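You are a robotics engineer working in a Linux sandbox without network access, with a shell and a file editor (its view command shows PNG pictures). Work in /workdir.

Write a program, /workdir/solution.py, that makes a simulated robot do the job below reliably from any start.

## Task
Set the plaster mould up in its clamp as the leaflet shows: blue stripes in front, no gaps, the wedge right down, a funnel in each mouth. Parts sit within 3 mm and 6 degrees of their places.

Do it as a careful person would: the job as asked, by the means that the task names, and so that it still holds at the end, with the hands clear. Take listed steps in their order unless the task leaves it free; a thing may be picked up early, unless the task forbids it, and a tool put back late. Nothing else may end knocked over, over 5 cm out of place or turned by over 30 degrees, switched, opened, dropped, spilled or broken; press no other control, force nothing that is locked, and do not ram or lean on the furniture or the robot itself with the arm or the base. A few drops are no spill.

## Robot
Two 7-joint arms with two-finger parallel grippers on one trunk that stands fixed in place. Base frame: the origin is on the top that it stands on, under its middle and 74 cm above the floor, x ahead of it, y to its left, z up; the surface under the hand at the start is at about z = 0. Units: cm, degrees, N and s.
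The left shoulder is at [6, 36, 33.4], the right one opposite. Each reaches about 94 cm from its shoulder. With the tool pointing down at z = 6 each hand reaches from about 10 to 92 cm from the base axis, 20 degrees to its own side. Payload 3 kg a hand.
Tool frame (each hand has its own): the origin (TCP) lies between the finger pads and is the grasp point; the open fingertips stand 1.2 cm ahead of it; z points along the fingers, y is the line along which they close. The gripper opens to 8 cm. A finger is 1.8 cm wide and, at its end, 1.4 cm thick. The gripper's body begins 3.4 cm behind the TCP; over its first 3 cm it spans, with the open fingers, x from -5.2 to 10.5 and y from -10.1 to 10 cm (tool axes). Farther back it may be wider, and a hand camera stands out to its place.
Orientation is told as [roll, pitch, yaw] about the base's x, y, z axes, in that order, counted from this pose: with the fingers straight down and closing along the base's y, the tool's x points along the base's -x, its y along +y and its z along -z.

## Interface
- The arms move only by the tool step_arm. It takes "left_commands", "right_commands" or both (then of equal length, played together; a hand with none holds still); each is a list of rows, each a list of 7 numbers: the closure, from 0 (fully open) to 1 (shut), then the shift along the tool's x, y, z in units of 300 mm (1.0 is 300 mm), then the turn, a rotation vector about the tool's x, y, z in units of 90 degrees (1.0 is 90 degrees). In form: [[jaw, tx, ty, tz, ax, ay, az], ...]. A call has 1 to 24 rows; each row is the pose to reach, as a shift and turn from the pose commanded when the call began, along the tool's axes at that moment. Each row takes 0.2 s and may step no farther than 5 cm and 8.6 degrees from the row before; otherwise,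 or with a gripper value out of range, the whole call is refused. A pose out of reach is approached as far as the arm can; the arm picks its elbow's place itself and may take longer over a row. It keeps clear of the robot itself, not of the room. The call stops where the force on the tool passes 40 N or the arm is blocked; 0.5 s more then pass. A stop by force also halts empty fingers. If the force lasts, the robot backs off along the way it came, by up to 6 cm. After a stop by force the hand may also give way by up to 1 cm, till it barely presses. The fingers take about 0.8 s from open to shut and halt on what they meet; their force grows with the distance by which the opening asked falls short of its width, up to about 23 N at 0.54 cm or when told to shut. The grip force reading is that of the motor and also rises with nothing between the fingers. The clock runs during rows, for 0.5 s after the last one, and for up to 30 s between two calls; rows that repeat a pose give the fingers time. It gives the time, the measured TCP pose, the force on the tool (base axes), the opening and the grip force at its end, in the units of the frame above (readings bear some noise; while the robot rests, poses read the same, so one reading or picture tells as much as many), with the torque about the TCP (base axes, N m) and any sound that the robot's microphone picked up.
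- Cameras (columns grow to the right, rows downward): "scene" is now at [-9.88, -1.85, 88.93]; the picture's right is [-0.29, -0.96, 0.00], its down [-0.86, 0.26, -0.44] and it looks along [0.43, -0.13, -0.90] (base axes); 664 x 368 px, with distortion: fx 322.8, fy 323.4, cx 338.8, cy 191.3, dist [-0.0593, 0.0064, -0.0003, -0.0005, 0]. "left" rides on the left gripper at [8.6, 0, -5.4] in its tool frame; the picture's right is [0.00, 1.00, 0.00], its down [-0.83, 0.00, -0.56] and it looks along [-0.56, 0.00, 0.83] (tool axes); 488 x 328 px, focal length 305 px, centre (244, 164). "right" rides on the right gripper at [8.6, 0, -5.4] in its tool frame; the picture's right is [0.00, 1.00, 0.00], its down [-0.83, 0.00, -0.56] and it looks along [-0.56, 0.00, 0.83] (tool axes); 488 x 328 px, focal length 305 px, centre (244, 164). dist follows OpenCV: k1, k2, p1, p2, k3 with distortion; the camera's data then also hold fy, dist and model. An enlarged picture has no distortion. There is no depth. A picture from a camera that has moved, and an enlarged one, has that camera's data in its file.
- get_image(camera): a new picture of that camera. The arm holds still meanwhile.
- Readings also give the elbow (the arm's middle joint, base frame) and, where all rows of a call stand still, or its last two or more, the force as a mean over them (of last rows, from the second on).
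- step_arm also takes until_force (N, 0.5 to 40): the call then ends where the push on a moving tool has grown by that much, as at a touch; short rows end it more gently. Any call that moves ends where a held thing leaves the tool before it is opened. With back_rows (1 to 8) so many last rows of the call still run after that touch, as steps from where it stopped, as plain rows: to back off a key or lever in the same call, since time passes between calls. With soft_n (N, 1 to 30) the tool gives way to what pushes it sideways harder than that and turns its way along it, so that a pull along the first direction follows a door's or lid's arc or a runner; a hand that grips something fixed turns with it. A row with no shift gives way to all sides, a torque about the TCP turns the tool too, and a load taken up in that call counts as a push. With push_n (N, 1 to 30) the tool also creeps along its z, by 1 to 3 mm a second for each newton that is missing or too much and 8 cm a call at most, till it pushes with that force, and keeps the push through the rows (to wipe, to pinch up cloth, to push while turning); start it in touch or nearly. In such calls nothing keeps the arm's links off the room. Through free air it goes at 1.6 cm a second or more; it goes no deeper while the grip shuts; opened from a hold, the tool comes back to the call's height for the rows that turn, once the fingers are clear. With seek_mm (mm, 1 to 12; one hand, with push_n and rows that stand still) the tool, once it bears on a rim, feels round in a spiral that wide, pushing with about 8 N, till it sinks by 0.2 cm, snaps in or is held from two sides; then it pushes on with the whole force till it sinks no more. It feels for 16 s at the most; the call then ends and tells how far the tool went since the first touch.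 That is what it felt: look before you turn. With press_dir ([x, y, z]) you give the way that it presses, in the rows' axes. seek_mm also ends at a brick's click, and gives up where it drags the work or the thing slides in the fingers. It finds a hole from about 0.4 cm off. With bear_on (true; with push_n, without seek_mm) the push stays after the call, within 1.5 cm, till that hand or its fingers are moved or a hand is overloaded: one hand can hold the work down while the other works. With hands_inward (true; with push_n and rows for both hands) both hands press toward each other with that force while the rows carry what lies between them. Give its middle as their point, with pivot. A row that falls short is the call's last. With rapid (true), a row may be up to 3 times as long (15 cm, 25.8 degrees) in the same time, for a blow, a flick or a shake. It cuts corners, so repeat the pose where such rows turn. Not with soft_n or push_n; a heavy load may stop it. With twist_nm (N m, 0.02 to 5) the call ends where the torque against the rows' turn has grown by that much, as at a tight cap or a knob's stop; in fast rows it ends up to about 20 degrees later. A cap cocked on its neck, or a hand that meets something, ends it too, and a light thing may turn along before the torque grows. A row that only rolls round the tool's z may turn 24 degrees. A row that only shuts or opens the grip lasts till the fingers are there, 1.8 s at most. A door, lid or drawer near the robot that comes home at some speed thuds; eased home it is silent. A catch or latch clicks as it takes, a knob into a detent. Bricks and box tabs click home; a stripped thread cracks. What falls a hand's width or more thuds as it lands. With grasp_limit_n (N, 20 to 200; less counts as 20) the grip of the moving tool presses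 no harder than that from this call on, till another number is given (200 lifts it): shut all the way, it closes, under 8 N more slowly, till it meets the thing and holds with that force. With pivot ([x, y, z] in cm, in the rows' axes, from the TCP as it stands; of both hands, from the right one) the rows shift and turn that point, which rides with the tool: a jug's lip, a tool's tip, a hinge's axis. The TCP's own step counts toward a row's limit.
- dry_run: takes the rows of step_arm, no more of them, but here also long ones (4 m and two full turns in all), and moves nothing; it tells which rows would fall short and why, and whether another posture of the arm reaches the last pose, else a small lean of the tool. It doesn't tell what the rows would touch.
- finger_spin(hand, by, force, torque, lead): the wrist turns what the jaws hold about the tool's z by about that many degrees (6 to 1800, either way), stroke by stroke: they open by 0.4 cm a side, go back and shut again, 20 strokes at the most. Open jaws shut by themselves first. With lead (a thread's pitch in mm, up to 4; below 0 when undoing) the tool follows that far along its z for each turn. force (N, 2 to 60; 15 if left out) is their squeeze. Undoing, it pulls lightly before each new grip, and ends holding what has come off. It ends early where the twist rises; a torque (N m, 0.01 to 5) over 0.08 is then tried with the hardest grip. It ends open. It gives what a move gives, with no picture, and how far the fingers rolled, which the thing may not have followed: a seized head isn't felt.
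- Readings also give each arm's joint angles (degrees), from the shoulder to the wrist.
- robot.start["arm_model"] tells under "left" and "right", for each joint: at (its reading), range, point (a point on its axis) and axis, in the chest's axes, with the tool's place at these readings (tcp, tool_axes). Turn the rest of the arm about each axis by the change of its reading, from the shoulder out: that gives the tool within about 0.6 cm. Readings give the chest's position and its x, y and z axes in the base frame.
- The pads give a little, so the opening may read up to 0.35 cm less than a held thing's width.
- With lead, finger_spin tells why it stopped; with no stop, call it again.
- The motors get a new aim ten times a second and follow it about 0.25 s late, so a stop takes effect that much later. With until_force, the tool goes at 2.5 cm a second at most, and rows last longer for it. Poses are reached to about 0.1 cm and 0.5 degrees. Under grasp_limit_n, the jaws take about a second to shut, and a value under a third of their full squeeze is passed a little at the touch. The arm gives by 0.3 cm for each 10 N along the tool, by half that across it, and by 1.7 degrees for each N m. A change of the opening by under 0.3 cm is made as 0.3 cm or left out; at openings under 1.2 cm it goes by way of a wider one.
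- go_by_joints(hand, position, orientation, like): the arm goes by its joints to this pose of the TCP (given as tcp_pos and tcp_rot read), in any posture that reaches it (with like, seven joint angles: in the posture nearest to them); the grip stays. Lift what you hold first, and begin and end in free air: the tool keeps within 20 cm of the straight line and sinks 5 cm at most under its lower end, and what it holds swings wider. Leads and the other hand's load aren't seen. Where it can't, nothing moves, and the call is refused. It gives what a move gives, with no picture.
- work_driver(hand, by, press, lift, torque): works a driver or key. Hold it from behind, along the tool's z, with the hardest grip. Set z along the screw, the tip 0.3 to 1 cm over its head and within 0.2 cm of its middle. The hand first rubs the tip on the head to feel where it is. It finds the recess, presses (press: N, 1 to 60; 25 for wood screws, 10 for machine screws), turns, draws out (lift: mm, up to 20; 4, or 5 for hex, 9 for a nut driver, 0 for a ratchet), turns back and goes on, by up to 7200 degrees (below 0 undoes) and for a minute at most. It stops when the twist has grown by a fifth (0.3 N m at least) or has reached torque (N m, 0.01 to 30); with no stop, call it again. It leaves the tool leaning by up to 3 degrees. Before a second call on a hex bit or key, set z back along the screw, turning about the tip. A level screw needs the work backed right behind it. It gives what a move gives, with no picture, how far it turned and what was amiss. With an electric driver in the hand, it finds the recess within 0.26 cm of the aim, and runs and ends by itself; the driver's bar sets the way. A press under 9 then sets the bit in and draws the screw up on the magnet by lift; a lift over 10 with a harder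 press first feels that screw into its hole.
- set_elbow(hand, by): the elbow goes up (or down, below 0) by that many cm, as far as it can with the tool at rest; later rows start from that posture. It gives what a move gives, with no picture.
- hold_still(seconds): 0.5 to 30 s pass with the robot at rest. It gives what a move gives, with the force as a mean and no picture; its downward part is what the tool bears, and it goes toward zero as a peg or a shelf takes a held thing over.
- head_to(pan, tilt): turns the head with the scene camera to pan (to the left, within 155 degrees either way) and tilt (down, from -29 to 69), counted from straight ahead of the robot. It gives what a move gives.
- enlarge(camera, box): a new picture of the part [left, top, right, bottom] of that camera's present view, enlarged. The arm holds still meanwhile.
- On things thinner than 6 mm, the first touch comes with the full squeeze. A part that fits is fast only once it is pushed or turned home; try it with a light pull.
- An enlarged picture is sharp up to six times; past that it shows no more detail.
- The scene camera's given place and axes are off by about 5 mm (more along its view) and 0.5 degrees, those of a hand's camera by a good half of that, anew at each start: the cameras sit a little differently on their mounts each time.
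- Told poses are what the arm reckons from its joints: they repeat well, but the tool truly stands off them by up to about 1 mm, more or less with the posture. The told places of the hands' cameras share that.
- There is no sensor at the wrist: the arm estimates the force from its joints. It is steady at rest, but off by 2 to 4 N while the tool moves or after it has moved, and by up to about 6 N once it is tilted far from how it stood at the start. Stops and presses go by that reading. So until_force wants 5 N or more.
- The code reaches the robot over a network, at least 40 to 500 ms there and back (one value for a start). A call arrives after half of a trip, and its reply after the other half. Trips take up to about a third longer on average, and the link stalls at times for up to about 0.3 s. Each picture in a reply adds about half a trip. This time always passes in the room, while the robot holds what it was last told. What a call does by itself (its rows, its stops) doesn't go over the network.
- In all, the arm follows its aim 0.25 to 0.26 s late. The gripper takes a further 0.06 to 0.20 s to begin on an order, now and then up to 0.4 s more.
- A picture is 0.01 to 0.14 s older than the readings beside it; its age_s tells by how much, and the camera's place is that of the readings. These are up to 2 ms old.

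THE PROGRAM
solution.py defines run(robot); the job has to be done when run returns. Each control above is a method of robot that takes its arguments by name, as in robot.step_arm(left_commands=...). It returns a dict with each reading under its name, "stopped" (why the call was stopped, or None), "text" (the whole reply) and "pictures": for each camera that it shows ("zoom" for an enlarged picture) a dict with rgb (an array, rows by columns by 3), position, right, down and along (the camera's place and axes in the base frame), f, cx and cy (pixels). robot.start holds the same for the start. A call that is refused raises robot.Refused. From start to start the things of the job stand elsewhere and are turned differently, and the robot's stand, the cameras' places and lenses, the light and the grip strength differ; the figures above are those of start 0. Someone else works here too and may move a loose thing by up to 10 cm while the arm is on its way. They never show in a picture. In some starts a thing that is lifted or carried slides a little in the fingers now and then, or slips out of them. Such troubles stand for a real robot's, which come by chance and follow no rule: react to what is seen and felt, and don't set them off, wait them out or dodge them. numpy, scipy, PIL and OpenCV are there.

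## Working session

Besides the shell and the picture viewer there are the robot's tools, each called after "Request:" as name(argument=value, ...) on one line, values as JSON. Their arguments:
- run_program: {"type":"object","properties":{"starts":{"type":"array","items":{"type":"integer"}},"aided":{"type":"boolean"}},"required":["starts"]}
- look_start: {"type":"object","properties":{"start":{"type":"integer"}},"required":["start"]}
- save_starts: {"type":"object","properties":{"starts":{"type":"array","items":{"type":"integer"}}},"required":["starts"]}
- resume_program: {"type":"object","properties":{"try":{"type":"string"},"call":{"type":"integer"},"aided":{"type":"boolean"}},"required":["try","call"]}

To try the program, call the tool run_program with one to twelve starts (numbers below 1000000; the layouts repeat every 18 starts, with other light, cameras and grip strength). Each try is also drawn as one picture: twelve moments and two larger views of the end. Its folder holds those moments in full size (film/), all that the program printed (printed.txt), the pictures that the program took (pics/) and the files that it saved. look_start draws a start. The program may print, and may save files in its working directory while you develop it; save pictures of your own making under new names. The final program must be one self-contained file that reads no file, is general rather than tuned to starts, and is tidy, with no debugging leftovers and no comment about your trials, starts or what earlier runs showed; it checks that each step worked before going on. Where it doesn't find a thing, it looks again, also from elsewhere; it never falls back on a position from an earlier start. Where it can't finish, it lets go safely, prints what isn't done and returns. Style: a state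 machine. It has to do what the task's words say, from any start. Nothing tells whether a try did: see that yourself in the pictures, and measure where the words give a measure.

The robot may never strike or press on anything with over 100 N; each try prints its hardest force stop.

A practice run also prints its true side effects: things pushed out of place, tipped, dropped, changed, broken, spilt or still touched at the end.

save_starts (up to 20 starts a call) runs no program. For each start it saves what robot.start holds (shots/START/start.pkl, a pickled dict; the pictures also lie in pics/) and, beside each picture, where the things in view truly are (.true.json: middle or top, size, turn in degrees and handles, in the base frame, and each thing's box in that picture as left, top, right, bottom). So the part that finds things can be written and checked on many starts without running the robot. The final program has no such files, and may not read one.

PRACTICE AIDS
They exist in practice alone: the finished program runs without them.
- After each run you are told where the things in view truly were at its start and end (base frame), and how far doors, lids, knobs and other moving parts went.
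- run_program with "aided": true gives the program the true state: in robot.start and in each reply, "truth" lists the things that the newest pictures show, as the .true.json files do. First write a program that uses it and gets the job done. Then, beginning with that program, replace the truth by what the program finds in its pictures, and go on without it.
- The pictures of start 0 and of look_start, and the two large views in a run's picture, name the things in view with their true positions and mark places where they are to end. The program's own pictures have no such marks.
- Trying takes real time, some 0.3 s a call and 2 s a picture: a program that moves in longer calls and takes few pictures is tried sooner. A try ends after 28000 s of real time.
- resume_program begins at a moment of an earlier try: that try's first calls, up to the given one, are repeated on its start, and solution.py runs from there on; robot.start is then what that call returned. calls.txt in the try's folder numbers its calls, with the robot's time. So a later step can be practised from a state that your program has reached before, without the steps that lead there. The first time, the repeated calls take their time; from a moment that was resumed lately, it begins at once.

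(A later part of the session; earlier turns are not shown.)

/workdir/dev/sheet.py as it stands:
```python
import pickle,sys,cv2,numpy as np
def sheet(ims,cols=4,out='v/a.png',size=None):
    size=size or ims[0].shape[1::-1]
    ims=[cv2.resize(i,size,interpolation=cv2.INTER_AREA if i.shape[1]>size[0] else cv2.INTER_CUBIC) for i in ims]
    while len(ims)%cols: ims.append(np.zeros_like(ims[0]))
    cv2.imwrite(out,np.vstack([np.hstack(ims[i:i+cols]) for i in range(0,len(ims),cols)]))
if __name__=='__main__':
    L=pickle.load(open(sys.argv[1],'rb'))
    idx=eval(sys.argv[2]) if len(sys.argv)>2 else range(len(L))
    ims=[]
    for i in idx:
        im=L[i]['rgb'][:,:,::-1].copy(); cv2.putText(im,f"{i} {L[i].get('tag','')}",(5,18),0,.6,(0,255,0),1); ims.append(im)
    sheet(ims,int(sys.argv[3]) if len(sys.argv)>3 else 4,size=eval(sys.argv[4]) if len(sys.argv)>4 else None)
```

View /workdir/v/a.png

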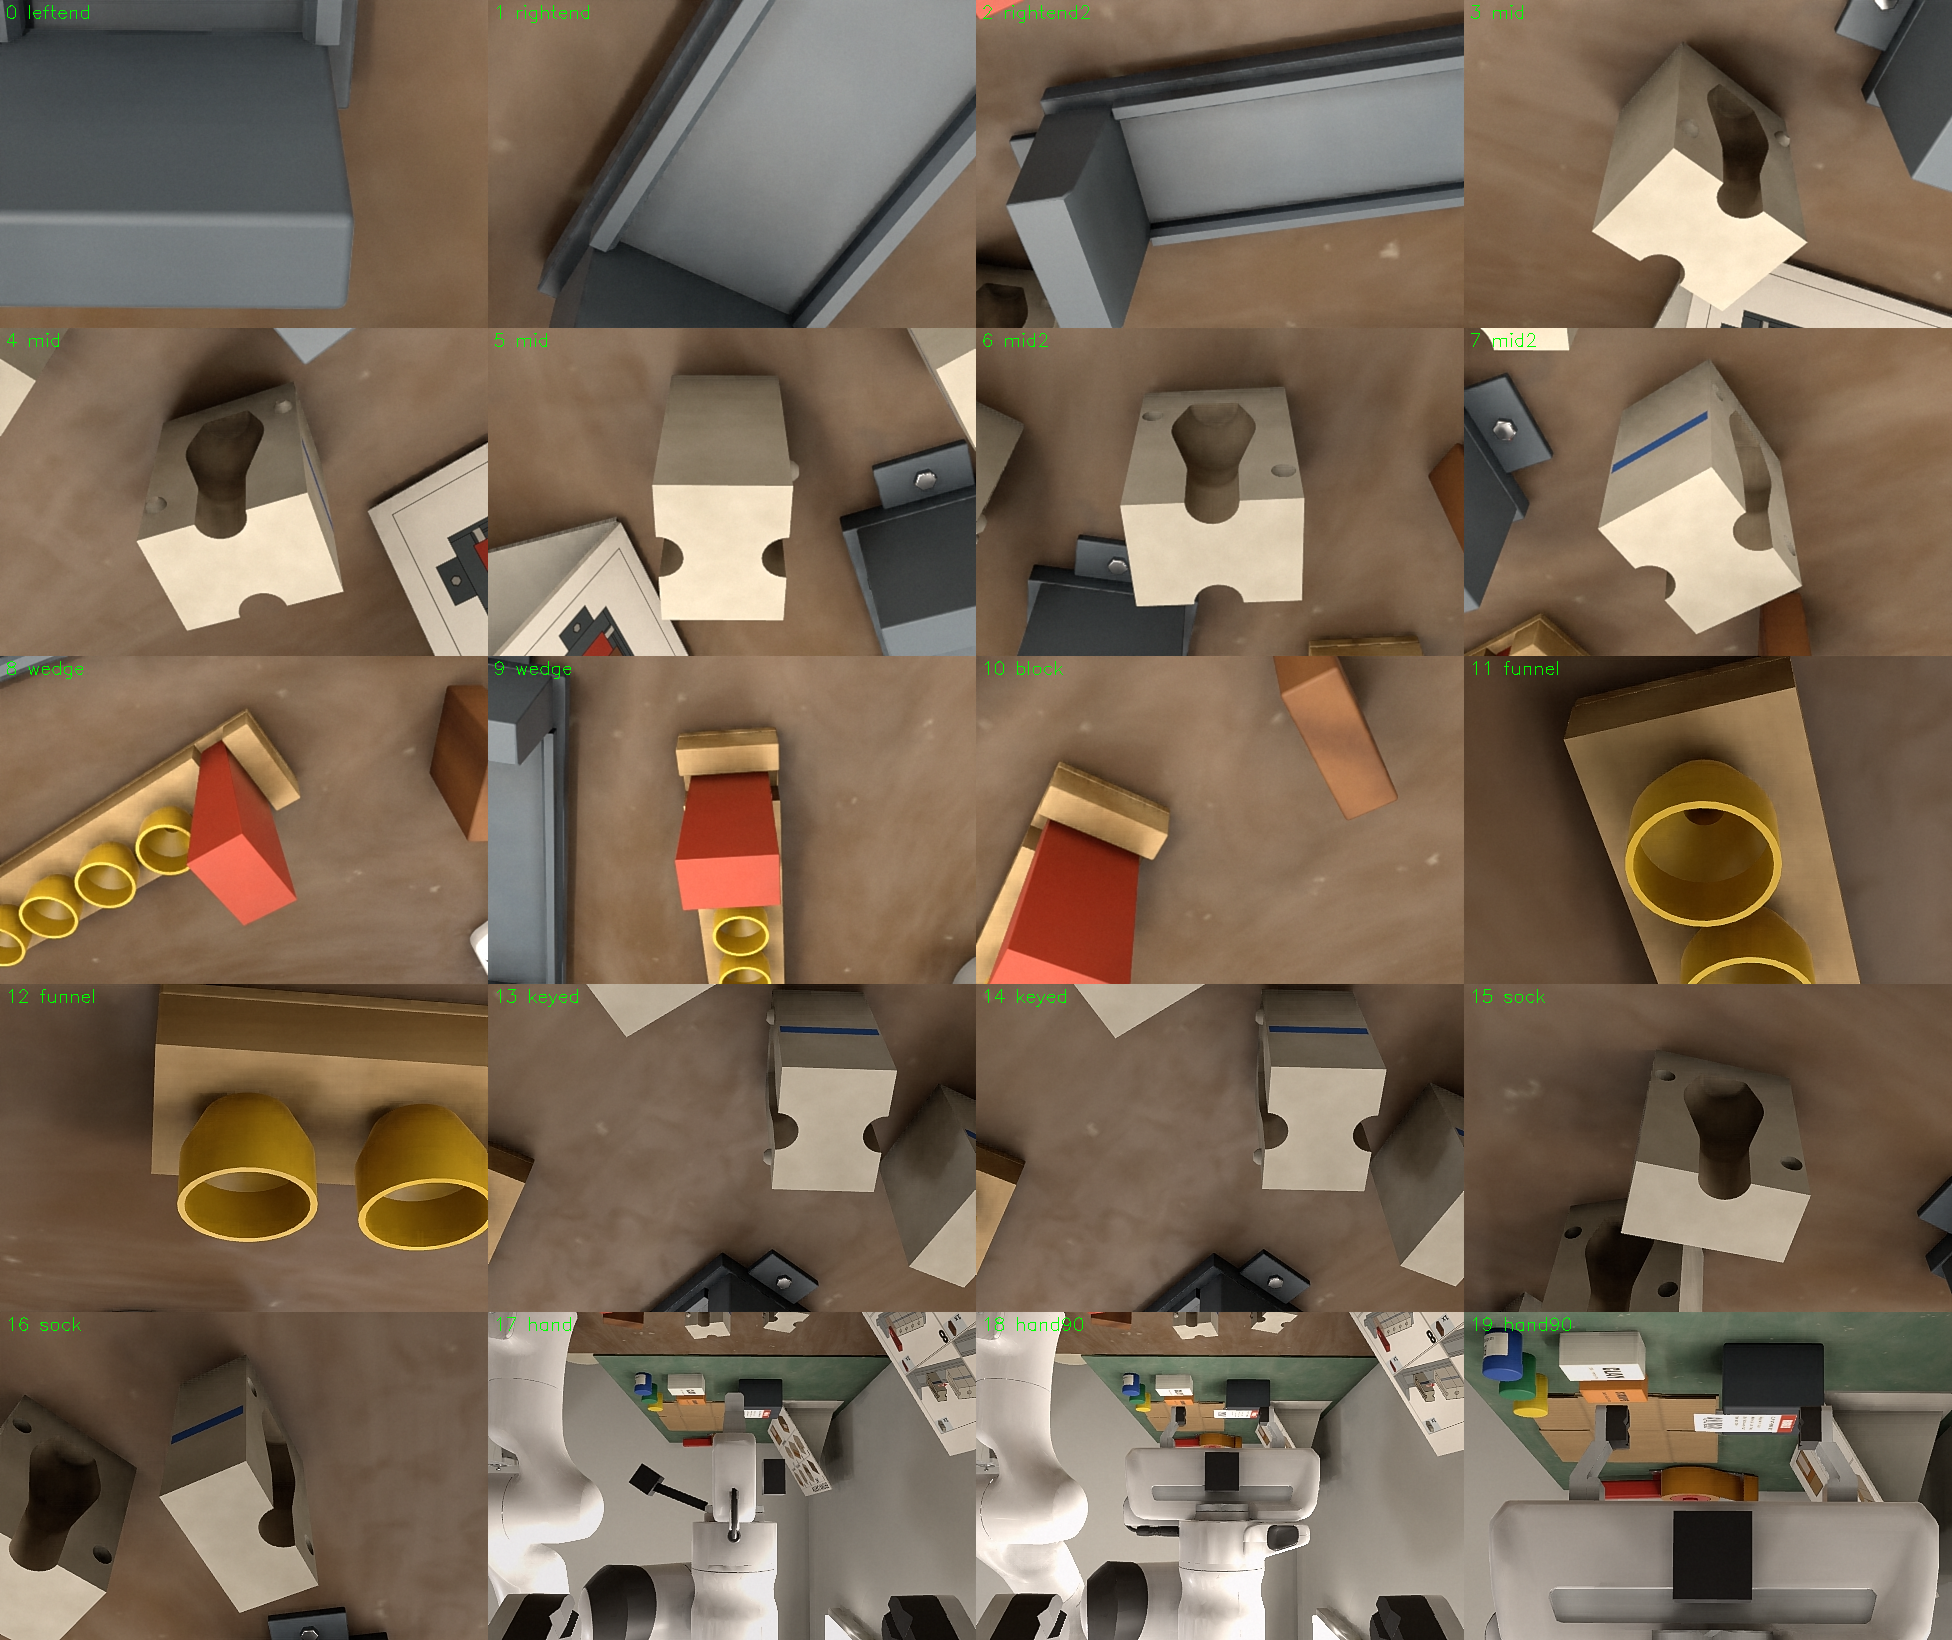

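```bash
cd /workdir; cat > dev/tri.py <<'E'
import pickle,numpy as np
def ray(p,u,v):
    d=p['along']+p['right']*(u-p['cx'])/p['f']+p['down']*(v-p['cy'])/p['f']; return np.array(p['position']),d/np.linalg.norm(d)
def tri(obs):
    A=np.zeros((3,3));b=np.zeros(3)
    for p,u,v in obs:
        c,d=ray(p,u,v);M=np.eye(3)-np.outer(d,d);A+=M;b+=M@c
    return np.linalg.solve(A,b).round(2)
def onz(p,u,v,z):
    c,d=ray(p,u,v);return (c+d*(z-c[2])/d[2]).round(2)
E
python3 - <<'E'
import sys; sys.path.insert(0,'dev')
from tri import *
L=pickle.load(open('runs/004_start10/log.pkl','rb'))
# sheet coords -> pic
def P(x,y): i=(y//328)*4+x//488; return (L[i],x%488,y%328)
print('Lpost top front-in',tri([P(1169,239),P(1229,559),P(1640,1228)]))
print('Lpost top front-out',tri([P(1217,240),P(1228,612),P(1702,1227)]))
print('Lpost top back-in',tri([P(612,526),P(342,256),P(1191,1233)]))
print('Rpost top front-out',tri([P(565,227),P(1214,948),P(1498,1216)]))
print('Rpost top front-in',tri([P(609,228),P(1213,931),P(1565,1214)]))
print('rail front top inner L',tri([P(1139,171),P(1221,448),P(1646,1102)]))
print('rail front top outer L',tri([P(1140,160),P(1236,448),P(1648,1094)]))
print('rail front top outer R',tri([P(684,156),P(1691,914)]))
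print('rail front top inner R',tri([P(688,167),P(1705,914)]))
print('rail back top outer L',tri([P(1121,268),P(1023,449)]))
print('rail back top inner L',tri([P(1122,261),P(1037,449)]))
print('floor back L',tri([P(1122,250),P(1052,440)]))
print('base front top L',tri([P(1176,143),P(1245,484),P(1701,1068)]))
print('base front bottom L',onz(*P(1171,134),0),onz(*P(1699,1054),0))
print('base front bottom R',onz(*P(638,129),0))
print('tab',onz(*P(1755,1097),.4),onz(*P(1752,1158),.4),onz(*P(746,685),.4),onz(*P(792,685),.4),onz(*P(1727,1133),.7))
E
```

```text
Lpost top front-in [36.16  5.5   7.97]
Lpost top front-out [36.19  7.47  7.94]
Lpost top back-in [42.51  5.8   8.17]
Rpost top front-out [32.62 -5.63 13.84]
Rpost top front-in [32.07 -3.97 14.47]
rail front top inner L [36.39  5.42  2.37]
rail front top outer L [35.89  5.46  2.3 ]
rail front top outer R [ 35.74 -16.73   2.32]
rail front top inner R [ 36.3  -16.63   2.44]
rail back top outer L [43.2   5.59  2.27]
rail back top inner L [42.73  5.6   2.22]
floor back L [42.37  5.62  1.67]
base front top L [35.5   7.45  1.36]
base front bottom L [35.83  7.56  0.  ] [35.73  7.21  0.  ]
base front bottom R [ 35.59 -19.98   0.  ]
tab [37.73  9.51  0.4 ] [41.69  9.59  0.4 ] [37.58  9.54  0.4 ] [41.31  9.53  0.4 ] [39.62  8.38  0.7 ]
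```

```bash
cd /workdir; cat > dev/fitdims.py <<'E'
"""offline: fit dimensions of a parametric wire model"""
import pickle,numpy as np,cv2,sys
from scipy.spatial.transform import Rotation as Rot
from scipy.spatial import ConvexHull
from scipy.ndimage import map_coordinates
def hull(v):
    e=ConvexHull(v).equations; return np.unique(e.round(6),axis=0)
def prism(profile,v0,v1):
    "profile in (x,z), extruded along y"
    a=np.array([[x,v0,z] for x,z in profile],float); b=a.copy(); b[:,1]=v1; n=len(a)
    E=[[a[i],a[(i+1)%n]] for i in range(n)]+[[b[i],b[(i+1)%n]] for i in range(n)]+[[a[i],b[i]] for i in range(n)]
    return np.array(E),np.vstack([a,b])
def box(x0,x1,y0,y1,z0,z1): return prism([(x0,z0),(x1,z0),(x1,z1),(x0,z1)],y0,y1)
def cam(p,c):
    R=np.array([p['right'],p['down'],p['along']]); C=np.array(p['position'])+R.T@c[:3]
    return C,Rot.from_rotvec(c[3:]/57.3).as_matrix()@R
def proj(p,c,X):
    C,R=cam(p,c); Y=(X-C)@R.T
    return np.stack([p['cx']+p['f']*Y[:,0]/Y[:,2],p['cy']+p['f']*Y[:,1]/Y[:,2]],1)
def hidden(X,C,solids):
    D=C-X; D/=np.linalg.norm(D,axis=1)[:,None]; out=np.zeros(len(X),bool)
    for e in solids:
        s=X@e[:,:3].T+e[:,3]+0.01; d=D@e[:,:3].T
        with np.errstate(divide='ignore',invalid='ignore'): t=-s/d
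        lo=np.where(d<0,t,0).max(1).clip(0); hi=np.where(d>0,t,1e9).min(1)
        out|=hi>lo+1e-6
    return out
def run(pics,build,P,free,camfree=True,radii=(10,7,5,3,2,2),out=None,c0=None,step=.3):
    c=np.zeros(6) if c0 is None else c0.copy()
    for p in pics: p['g']=cv2.GaussianBlur(p['rgb'].astype(np.float32),(0,0),.7)
    for rad in radii:
        E,S=build(P); S=[hull(v) for v in S]
        ids=[];ts=[]
        for i,(a,b) in enumerate(E):
            n=max(1,int(np.linalg.norm(b-a)/step)); ids+=[i]*n; ts+=list((np.arange(n)+.5)/n)
        ids=np.array(ids);ts=np.array(ts)[:,None]
        pts=lambda E:E[ids,0]*(1-ts)+E[ids,1]*ts
        X=pts(E);T=E[ids,1]-E[ids,0];T/=np.linalg.norm(T,axis=1)[:,None]
        M=[]
        for p in pics:
            C,R=cam(p,c);uv=proj(p,c,X);t=proj(p,c,X+.01*T)-uv;t/=np.linalg.norm(t,axis=1)[:,None];n=np.stack([-t[:,1],t[:,0]],1)
            H,W=p['g'].shape[:2]
            k=np.where(~hidden(X,C,S)&(uv[:,0]>5)&(uv[:,0]<W-5)&(uv[:,1]>5)&(uv[:,1]<H-5)&((X-C)@R[2]>1))[0]
            o=np.arange(-rad-1,rad+1.01,.5)
            if len(k)==0: M.append((k,uv[k],n[k],np.zeros(0)));continue
            prof=0
            for a in(-2,0,2):
                q=uv[k,None]+n[k,None]*o[None,:,None]+a*t[k,None]-.5
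                prof=prof+cv2.remap(p['g'],q[...,0].astype('f'),q[...,1].astype('f'),cv2.INTER_LINEAR)/3
            g=np.linalg.norm(prof[:,2:]-prof[:,:-2],axis=2);o=o[1:-1]
            pk=(g[:,1:-1]>=g[:,2:])&(g[:,1:-1]>g[:,:-2])
            sc=np.where(pk,np.minimum(g[:,1:-1],12)*np.exp(-.5*(o[1:-1]/(rad*.6))**2),0);j=sc.argmax(1)+1;r=np.arange(len(k))
            a,b,d=g[r,j-1],g[r,j],g[r,j+1];off=o[j]+.5*.5*(a-d)/np.minimum(a-2*b+d,-1e-6)
            ok=(sc.max(1)>0)&(b>4)
            M.append((k[ok],(uv[k]+n[k]*off[:,None])[ok],n[k][ok],np.minimum(b[ok]/15,1)))
        x0=np.r_[[P[k] for k in free],c]
        def res(x):
            Q=dict(P);Q.update(zip(free,x));Xx=pts(build(Q)[0]);cc=x[-6:]
            return np.concatenate([((proj(p,cc,Xx[k])-m)*n).sum(1)*w for p,(k,m,n,w) in zip(pics,M)]+[cc/np.array([.3]*3+[.3]*3)*(1 if camfree else 0),(x-x0)*np.r_[[1.]*len(free),[0 if camfree else 1e4]*6]])
        from scipy.optimize import least_squares
        s=least_squares(res,x0,loss='cauchy',f_scale=max(.4,rad/5),max_nfev=15)
        P.update(zip(free,s.x));c=s.x[-6:]
    print({k:round(float(P[k]),3) for k in free},'cam',c.round(3),'med',np.median(abs(s.fun)).round(3))
    if out:
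        ims=[]
        E,S=build(P);X=pts(E);S=[hull(v) for v in S]
        for p in pics:
            im=cv2.resize(p['rgb'][:,:,::-1],None,fx=2,fy=2,interpolation=cv2.INTER_CUBIC);C,R=cam(p,c)
            for u in proj(p,c,X[~hidden(X,C,S)]):
                if abs(u).max()<2000: cv2.circle(im,tuple(int(v) for v in (u*2-.5)*8),10,(0,255,0),-1,cv2.LINE_AA,3)
            ims.append(im)
        return P,c,ims
    return P,c
def place(E,S,P):
    R=Rot.from_euler('z',P['yaw'],degrees=True).as_matrix();t=np.array([P['X'],P['Y'],P.get('Z',0)])
    return E@R.T+t,[s@R.T+t for s in S]
E
cat > dev/f1.py <<'E'
import sys; sys.path.insert(0,'dev')
from fitdims import *
from sheet import sheet
L=pickle.load(open('runs/004_start10/log.pkl','rb'))[:16]+pickle.load(open('runs/006_start10/log.pkl','rb'))[:3]
P=dict(X=39.55,Y=5.5,yaw=-90,b0=-2,b1=25.4,bw=4,bh=1.5,ri=3.1,ro=3.65,rh=2.3,fl=1.6,l0=-2,lw=3.3,lh=8,r0=22.1,r1=22.9,r2=23.4,r3=25.4,rw=3.3,rz=7.3,rz2=8,t0=-4,t1=27.4,tw=1.9,th=.4)
def build(P):
    g=type('g',(),P)
    parts=[box(g.b0,g.b1,-g.bw,g.bw,0,g.bh),box(g.l0,0,-g.lw,g.lw,g.bh,g.lh),
      prism([(g.r0,g.bh),(g.r3,g.bh),(g.r3,g.rz2),(g.r2,g.rz2),(g.r1,g.rz)],-g.rw,g.rw),
      box(0,g.r0,g.ri,g.ro,g.bh,g.rh),box(0,g.r0,-g.ro,-g.ri,g.bh,g.rh),box(g.t0,g.b0,-g.tw,g.tw,0,g.th),box(g.b1,g.t1,-g.tw,g.tw,0,g.th)]
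    return place(np.vstack([e for e,v in parts]),[v for e,v in parts],P)
P,c=run(L,build,P,['X','Y','yaw'],camfree=False,radii=(6,4))
P,c,ims=run(L,build,P,[k for k in P if k!='fl'],out=1,radii=(6,5,4,3,2,2))
sheet([ims[i] for i in (1,6,11,15,17,18)],2)
E
python3 dev/f1.py
```

```text
{'X': 39.523, 'Y': 5.496, 'yaw': -90.23} cam [ 0.072 -0.    -0.    -0.    -0.     0.   ] med 0.809
{'X': 39.437, 'Y': 5.673, 'yaw': -89.83, 'b0': -1.832, 'b1': 25.214, 'bw': 3.936, 'bh': 1.067, 'ri': 3.059, 'ro': 3.581, 'rh': 2.006, 'l0': -1.861, 'lw': 3.335, 'lh': 7.737, 'r0': 22.337, 'r1': 23.036, 'r2': 23.11, 'r3': 25.215, 'rw': 3.349, 'rz': 7.363, 'rz2': 7.118, 't0': -3.885, 't1': 27.378, 'tw': 1.958, 'th': 0.447} cam [ 0.108 -0.295  0.436  0.268 -0.14   0.535] med 0.347
```

View /workdir/v/a.png

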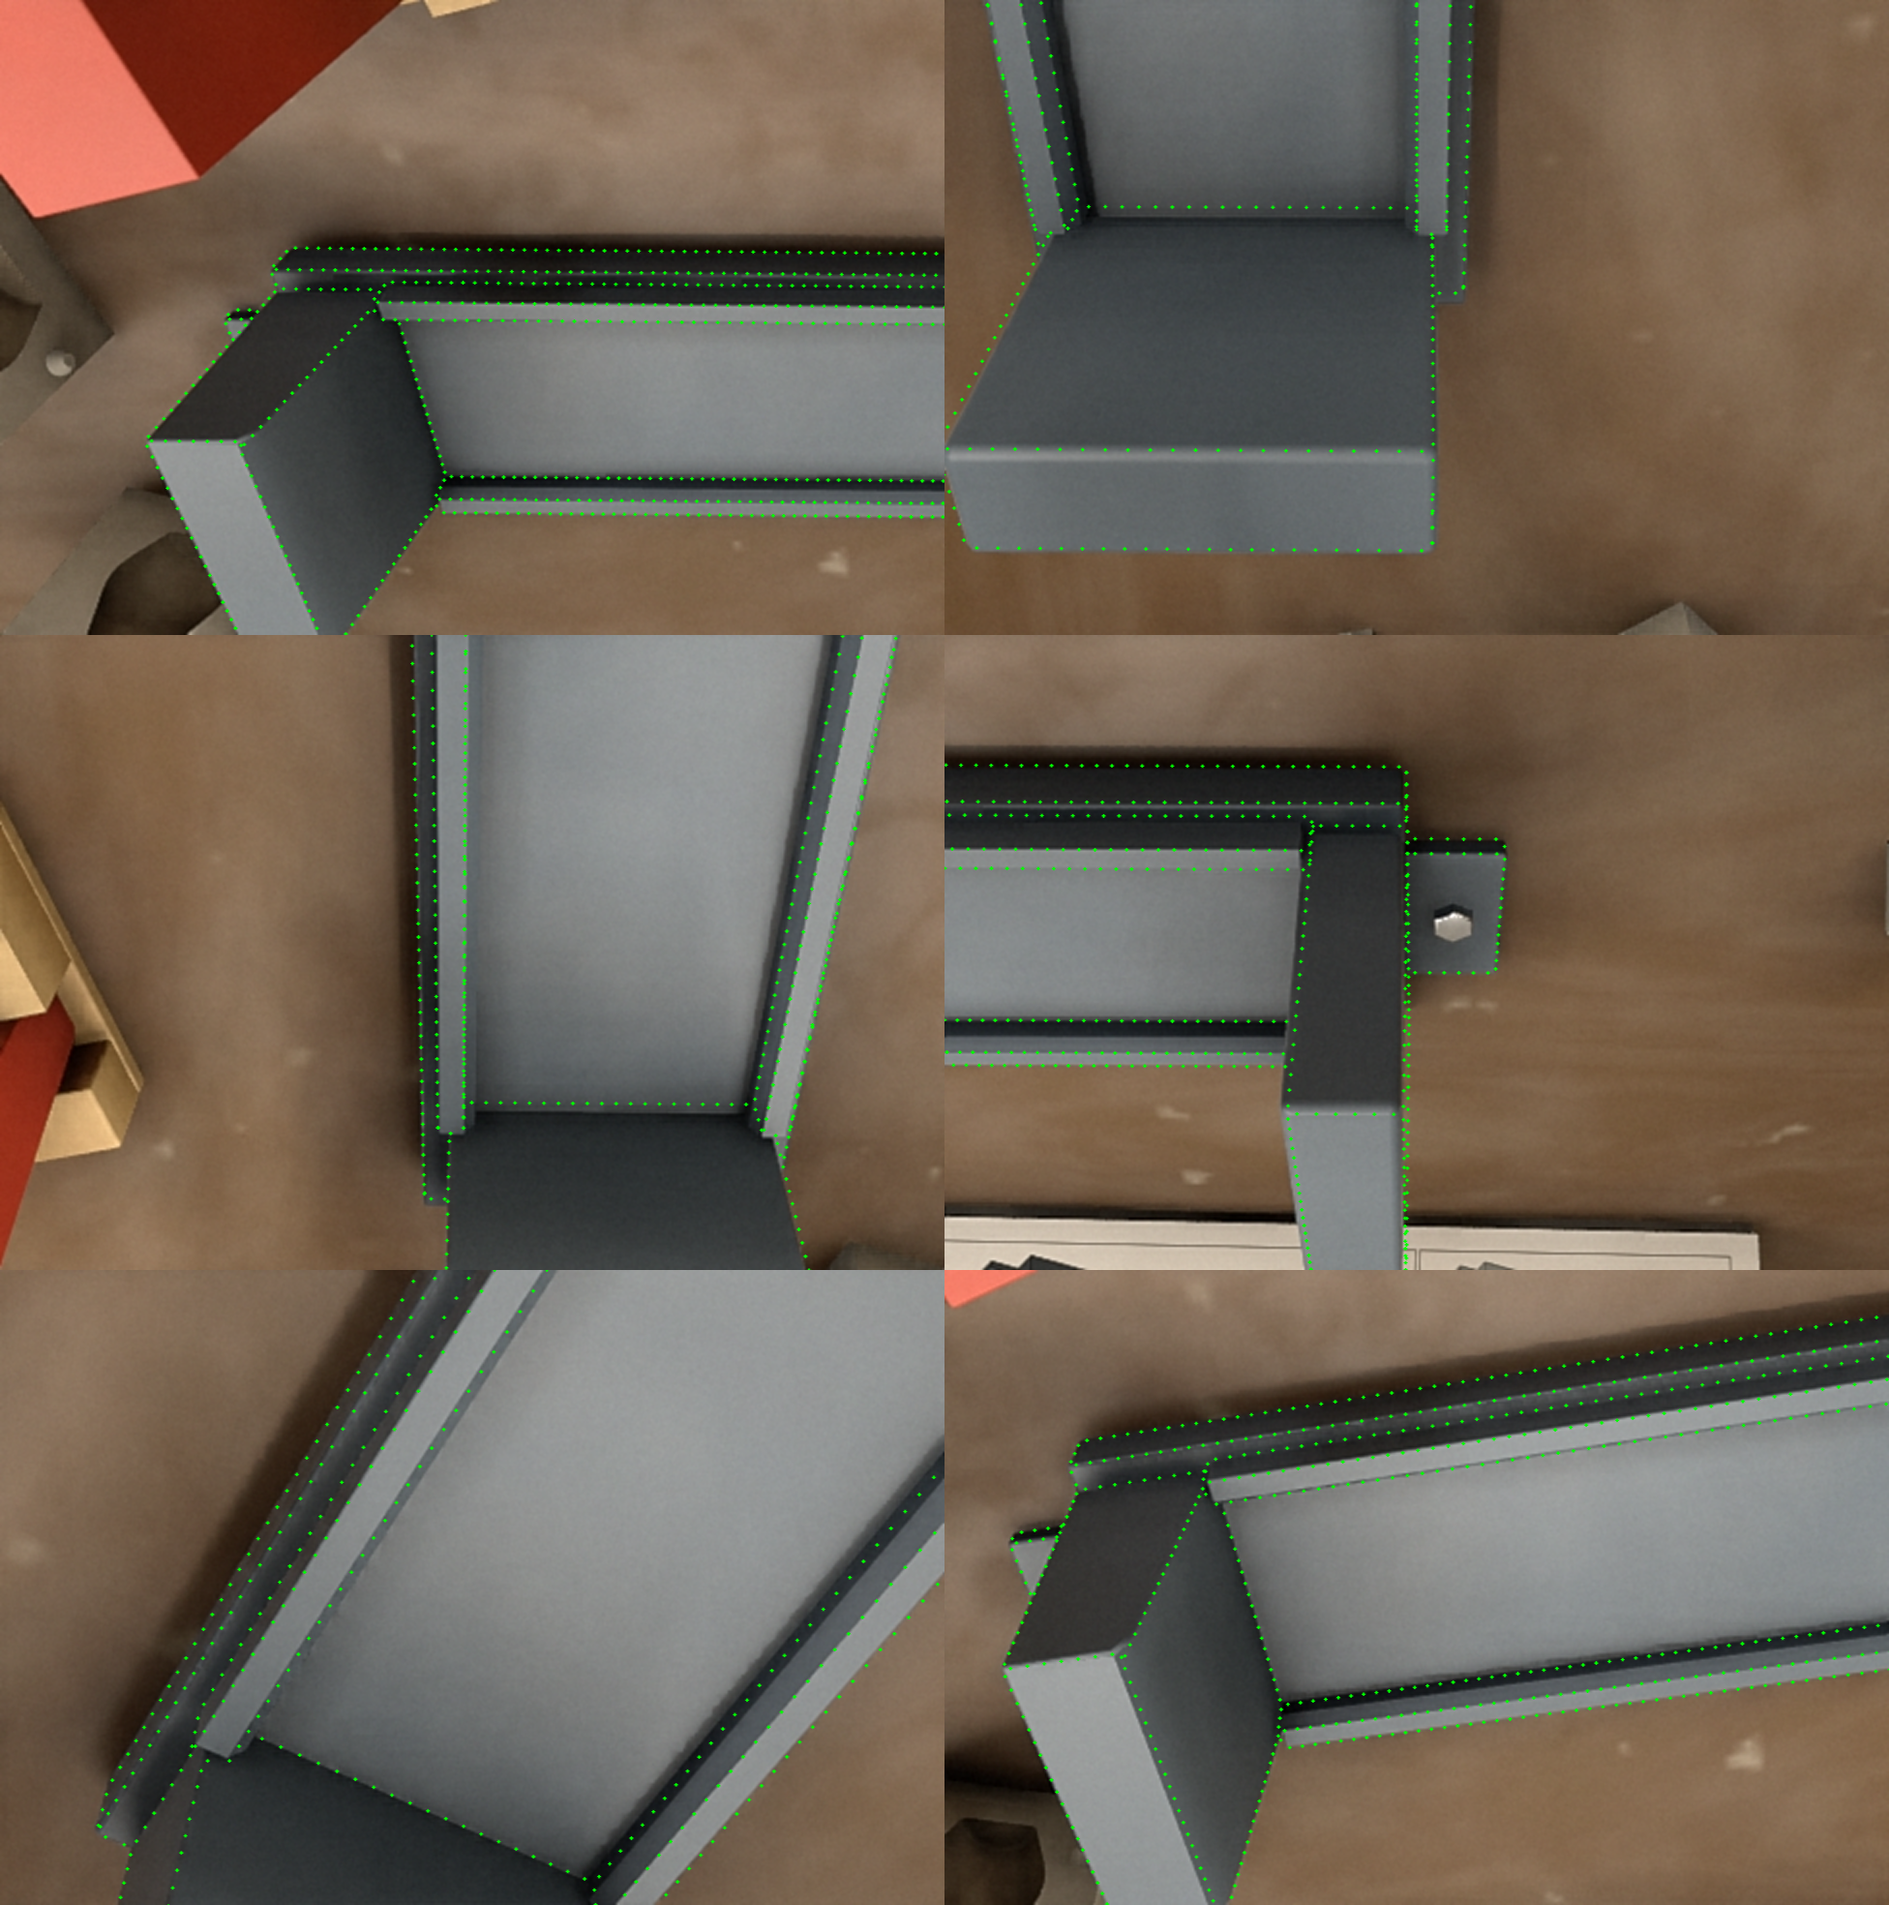

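```bash
cd /workdir; cat > dev/f1.py <<'E'
import sys; sys.path.insert(0,'dev')
from fitdims import *
from sheet import sheet
L6=pickle.load(open('runs/006_start10/log.pkl','rb'))
L=pickle.load(open('runs/004_start10/log.pkl','rb'))[:16]+L6[:11]
P=dict(X=39.44,Y=5.6,yaw=-89.9,b1=25.2,bw=4,bh=1.2,rl=2.85,rm=1.6,ri=3.1,ro=3.58,rh=2.05,l0=-1.9,lw=3.25,lh=7.7,r0=22.3,r1=23.0,r2=23.4,rz=7.0,rz2=7.7,t0=-3.9,t1=27.3,tw=2,th=.45,
 ax=46.75,ay=-25.25,aa=160,bx=36.1,by=-28,ba=103,pt=4.2,nr=.8,wx=26.1,wy=-15.6,wa=-76,w0=1.6,w1=2.9,wz=.5)
def piece(t,nr,x,y,a):
    e,v=box(-t/2,t/2,-2.8,2.8,0,7.8)
    keep=[k for k in e if not(k[0,2]>7 and k[1,2]>7 and k[0,0]==k[1,0])]
    for s in(-1,1):
        pts=[[s*t/2,-2.8,7.8]]+[[s*(t/2-nr*np.sin(q)),-nr*np.cos(q),7.8] for q in np.linspace(0,np.pi,9)]+[[s*t/2,2.8,7.8]]
        keep+=[[pts[i],pts[i+1]] for i in range(len(pts)-1)]
    return place(np.array(keep),[v],dict(X=x,Y=y,yaw=a))
def build(P):
    g=type('g',(),P)
    rails=[]
    for s in(-1,1):
        e,v=prism([(s*g.rl,g.bh),(s*g.ro,g.bh),(s*g.ro,g.rh),(s*g.ri,g.rh),(s*g.rl,g.rm)],0,g.r0)
        rails.append((e[...,[1,0,2]],v[...,[1,0,2]]))
    parts=[box(g.l0,g.b1,-g.bw,g.bw,0,g.bh),box(g.l0,0,-g.lw,g.lw,g.bh,g.lh),
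      prism([(g.r0,g.bh),(g.b1,g.bh),(g.b1,g.rz2),(g.r2,g.rz2),(g.r1,g.rz)],-g.lw,g.lw),
      box(g.t0,g.l0,-g.tw,g.tw,0,g.th),box(g.b1,g.t1,-g.tw,g.tw,0,g.th)]+rails
    E,S=place(np.vstack([e for e,v in parts]),[v for e,v in parts],P)
    w=prism([(-1.45,0),(-1.45+g.w0,0),(-1.45+g.w1,10.4),(-1.45,10.4)],-2.2,2.2)
    for e,s in (piece(g.pt,g.nr,g.ax,g.ay,g.aa),piece(g.pt,g.nr,g.bx,g.by,g.ba),place(w[0],[w[1]],dict(X=g.wx,Y=g.wy,yaw=g.wa,Z=g.wz))): E=np.vstack([E,e]);S=S+s
    return E,S
P,c=run(L,build,P,['X','Y','yaw','ax','ay','aa','bx','by','ba','wx','wy','wa'],c0=np.array([.1,-.2,.3,.2,-.1,.4]),radii=(8,6,4,3))
P,c,ims=run(L,build,P,[k for k in P],out=1,radii=(4,3,2,2),c0=c)
sheet([ims[i] for i in (6,15,17,18,19,24)],2,size=(850,571))
E
python3 dev/f1.py
```

```text
{'X': 39.475, 'Y': 5.653, 'yaw': -89.921, 'ax': 46.936, 'ay': -25.179, 'aa': 159.805, 'bx': 36.11, 'by': -27.935, 'ba': 103.094, 'wx': 26.1, 'wy': -15.529, 'wa': -76.197} cam [ 0.054 -0.153  0.349  0.042 -0.212  0.455] med 0.495
{'X': 39.454, 'Y': 5.695, 'yaw': -89.919, 'b1': 25.245, 'bw': 3.948, 'bh': 1.185, 'rl': 2.912, 'rm': 1.658, 'ri': 3.087, 'ro': 3.579, 'rh': 2.027, 'l0': -1.814, 'lw': 3.348, 'lh': 7.798, 'r0': 22.328, 'r1': 23.081, 'r2': 23.359, 'rz': 7.411, 'rz2': 7.603, 't0': -3.869, 't1': 27.459, 'tw': 1.946, 'th': 0.425, 'ax': 46.917, 'ay': -25.166, 'aa': 159.853, 'bx': 36.099, 'by': -27.951, 'ba': 103.059, 'pt': 4.197, 'nr': 0.846, 'wx': 26.1, 'wy': -15.563, 'wa': -76.13, 'w0': 1.556, 'w1': 2.842, 'wz': 0.442} cam [ 0.08  -0.173  0.352  0.056 -0.191  0.46 ] med 0.325
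```

View /workdir/v/a.png

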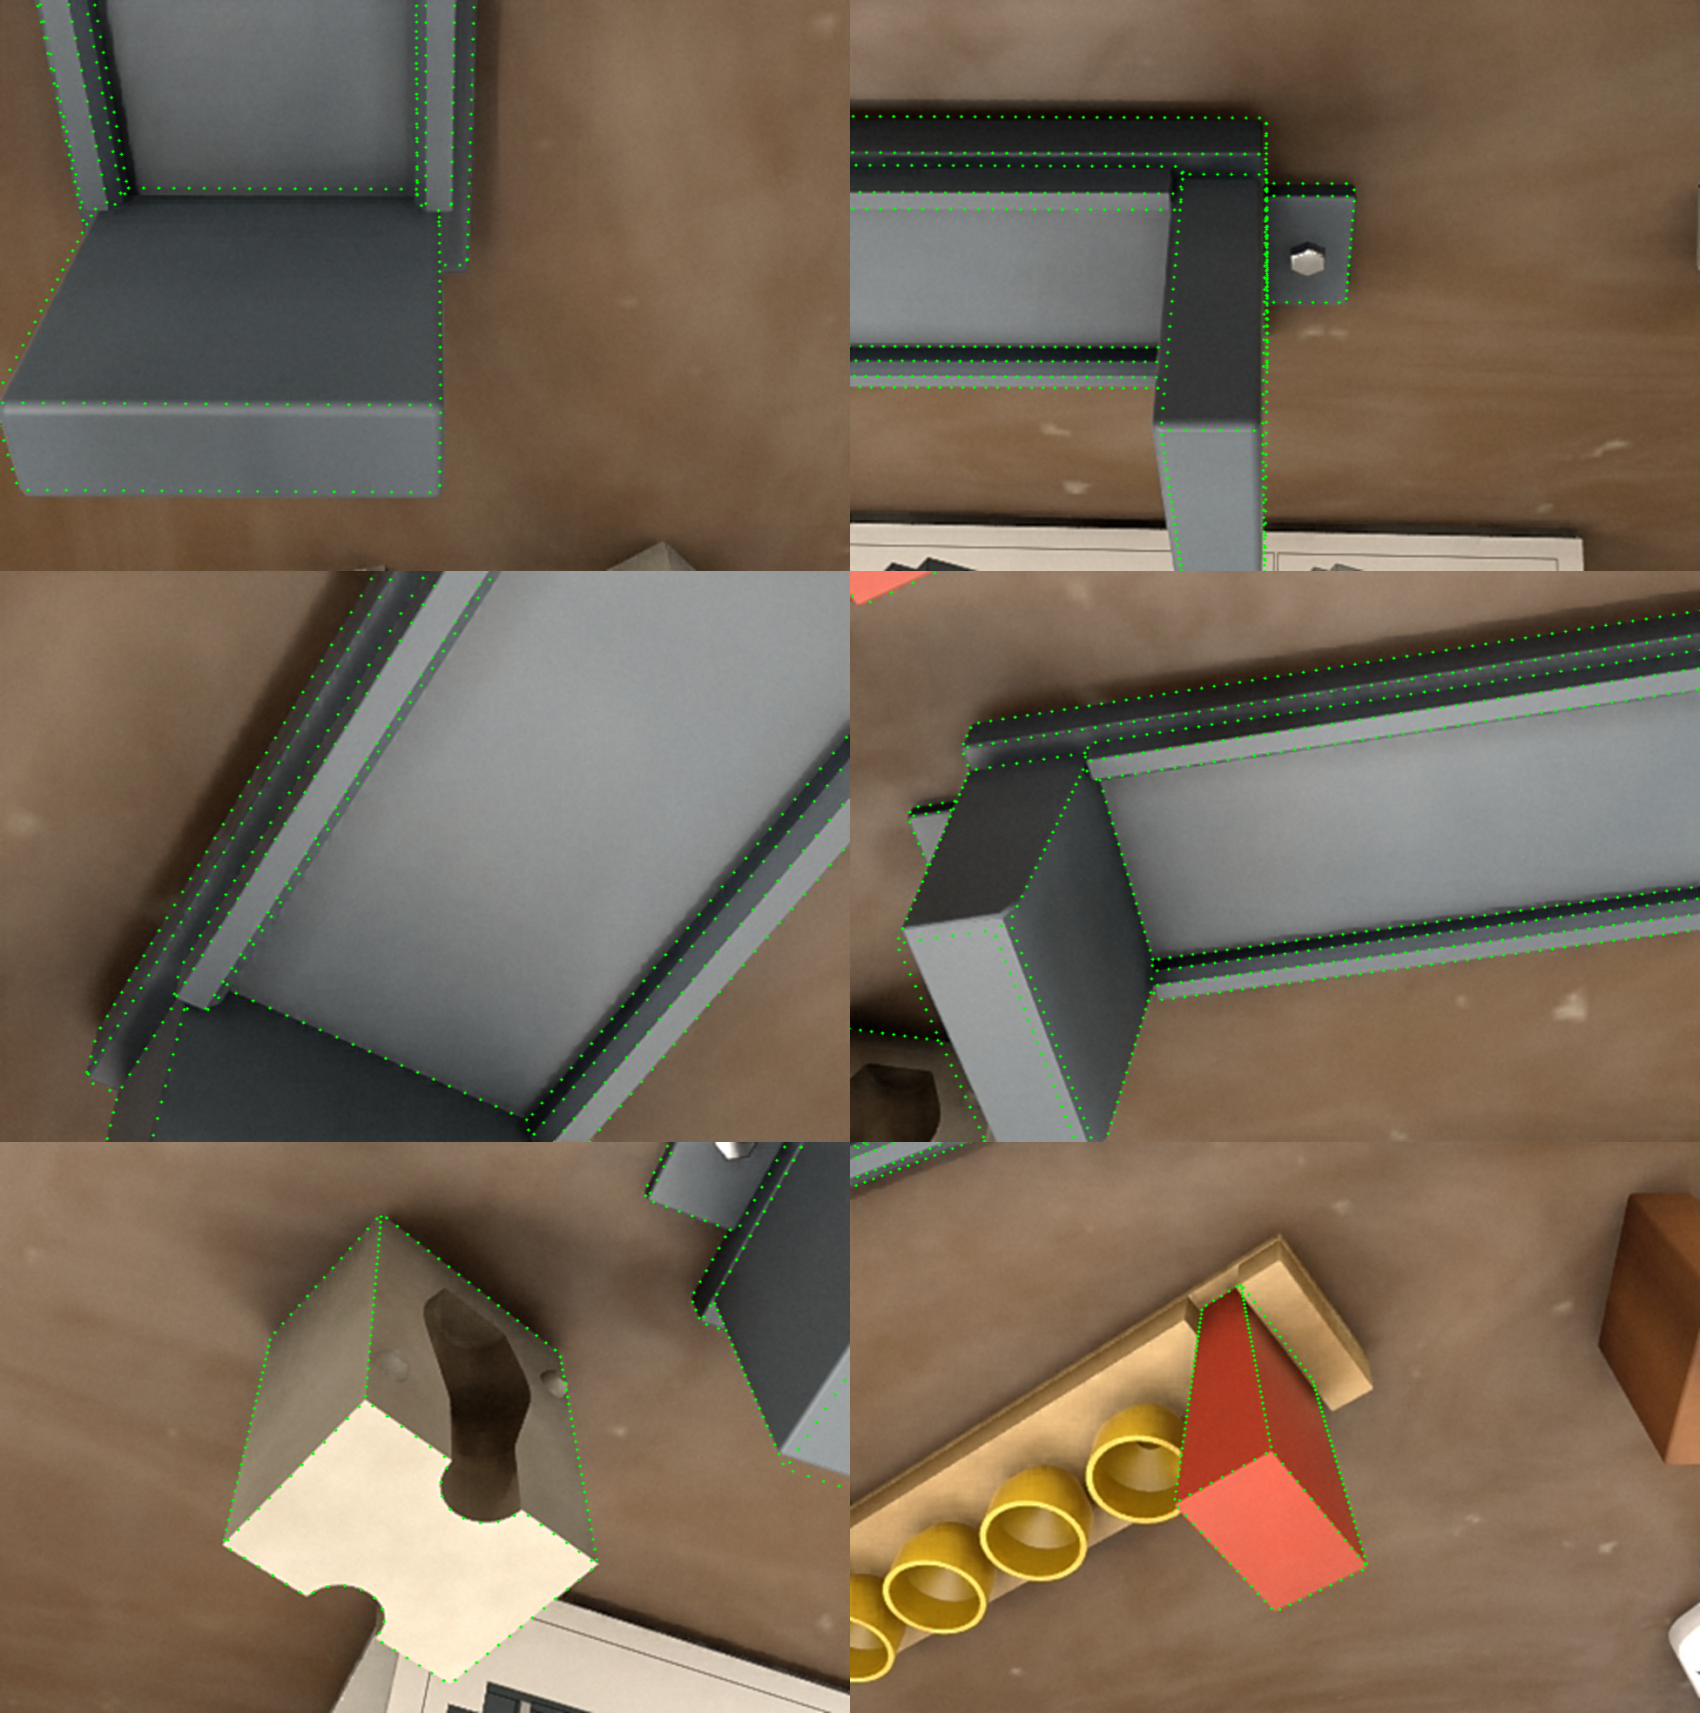

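```bash
cd /workdir; cat >> dev/fitdims.py <<'E'
def score(pics,build,P,c,step=.4):
    E,S=build(P); S=[hull(v) for v in S]
    X=[];T=[];W=[]
    for a,b in E:
        l=np.linalg.norm(b-a);n=max(1,int(l/step));t=((np.arange(n)+.5)/n)[:,None];X.append(a*(1-t)+b*t);T+=[(b-a)/max(l,1e-6)]*n;W+=[l/n]*n
    X=np.vstack(X);T=np.array(T);W=np.array(W);tot=0
    for p in pics:
        if 'g' not in p:p['g']=cv2.GaussianBlur(p['rgb'].astype(np.float32),(0,0),.7)
        C,R=cam(p,c);uv=proj(p,c,X);H,Wd=p['g'].shape[:2]
        k=np.where((uv[:,0]>5)&(uv[:,0]<Wd-5)&(uv[:,1]>5)&(uv[:,1]<H-5)&((X-C)@R[2]>1))[0]
        if len(k)==0: continue
        k=k[~hidden(X[k],C,S)]
        if len(k)==0: continue
        t=proj(p,c,X[k]+.01*T[k])-uv[k];t/=np.linalg.norm(t,axis=1)[:,None]+1e-9;n=np.stack([-t[:,1],t[:,0]],1)
        q=uv[k,None]+n[:,None]*np.array([-1.,1])[None,:,None]-.5
        pr=cv2.remap(p['g'],q[...,0].astype('f'),q[...,1].astype('f'),cv2.INTER_LINEAR)
        tot+=(np.sqrt(np.linalg.norm(pr[:,0]-pr[:,1],axis=1))*W[k]-2*W[k]).sum()
    return tot
def ascend(pics,build,P,c,keys,span=.5,n=11):
    for k in keys:
        vs=P[k]+np.linspace(-span,span,n);P[k]=vs[np.argmax([score(pics,build,{**P,k:v},c) for v in vs])]
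    print({k:round(float(P[k]),2) for k in keys})
E
cat > dev/f1.py <<'E'
import sys; sys.path.insert(0,'dev')
from fitdims import *
from sheet import sheet
L6=pickle.load(open('runs/006_start10/log.pkl','rb'))
L=pickle.load(open('runs/004_start10/log.pkl','rb'))[:16]+L6[:3]
P=dict(X=39.454,Y=5.6,yaw=-89.92,b0=-1.9,b1=25.2,bw=3.95,bh=1.2,rl=2.9,rm=1.66,ri=3.09,ro=3.58,rh=2.03,ra=.05,rb=22.2,l0=-1.9,l1=0,lw=3.2,lh=7.8,r0=22.2,r1=23.0,r2=23.3,r3=25.2,rz=7.3,rz2=7.9,t0=-3.95,t1=27.35,tw=1.95,th=.43,fl=1.3)
def build(P):
    g=type('g',(),P)
    rails=[]
    for s in(-1,1):
        e,v=prism([(s*g.rl,g.bh),(s*g.ro,g.bh),(s*g.ro,g.rh),(s*g.ri,g.rh),(s*g.rl,g.rm)],g.ra,g.rb)
        rails.append((e[...,[1,0,2]],v[...,[1,0,2]]))
    parts=[box(g.b0,g.b1,-g.bw,g.bw,0,g.bh),box(g.l0,g.l1,-g.lw,g.lw,g.bh,g.lh),
      prism([(g.r0,g.bh),(g.r3,g.bh),(g.r3,g.rz2),(g.r2,g.rz2),(g.r1,g.rz)],-g.lw,g.lw),
      box(g.t0,g.b0,-g.tw,g.tw,0,g.th),box(g.b1,g.t1,-g.tw,g.tw,0,g.th)]+rails
    return place(np.vstack([e for e,v in parts]),[v for e,v in parts],P)
c=np.array([ 0.08 , -0.173,  0.352 , 0.056 ,-0.191 , 0.46 ])
keys=[k for k in P if k not in('X','Y','yaw','fl')]
ascend(L,build,P,c,['lh','rz2','lw','l1','l0','r3','r2','r1','rz','r0','bh','b0','b1','ra','rb'],.4,9)
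ascend(L,build,P,c,['lh','rz2','lw','l1','l0','r3','r2','r1','rz','r0','bh','b0','b1','ra','rb'],.2,9)
P,c,ims=run(L,build,P,keys+['X','yaw'],out=1,radii=(3,2,2,2),c0=c,camfree=False)
sheet([ims[i] for i in (6,15,17,18)],2,size=(850,571))
E
time python3 dev/f1.py
```

```text
{'lh': 7.9, 'rz2': 7.5, 'lw': 3.3, 'l1': -0.1, 'l0': -1.9, 'r3': 25.2, 'r2': 23.1, 'r1': 23.0, 'rz': 7.4, 'r0': 22.2, 'bh': 1.2, 'b0': -1.9, 'b1': 25.2, 'ra': -0.05, 'rb': 22.1}
{'lh': 7.75, 'rz2': 7.4, 'lw': 3.35, 'l1': -0.1, 'l0': -1.9, 'r3': 25.05, 'r2': 23.05, 'r1': 23.0, 'rz': 7.35, 'r0': 22.25, 'bh': 1.15, 'b0': -1.9, 'b1': 25.2, 'ra': -0.05, 'rb': 22.15}
{'b0': -1.9, 'b1': 25.148, 'bw': 3.944, 'bh': 1.185, 'rl': 2.913, 'rm': 1.663, 'ri': 3.089, 'ro': 3.579, 'rh': 2.031, 'ra': -0.041, 'rb': 22.149, 'l0': -1.913, 'l1': -0.092, 'lw': 3.34, 'lh': 7.806, 'r0': 22.234, 'r1': 22.987, 'r2': 23.215, 'r3': 25.166, 'rz': 7.41, 'rz2': 7.137, 't0': -3.964, 't1': 27.365, 'tw': 1.93, 'th': 0.43, 'X': 39.449, 'yaw': -89.918} cam [ 0.08  -0.173  0.352  0.056 -0.191  0.46 ] med 0.304
real	0m10.246s
user	0m12.823s
sys	0m0.215s
```

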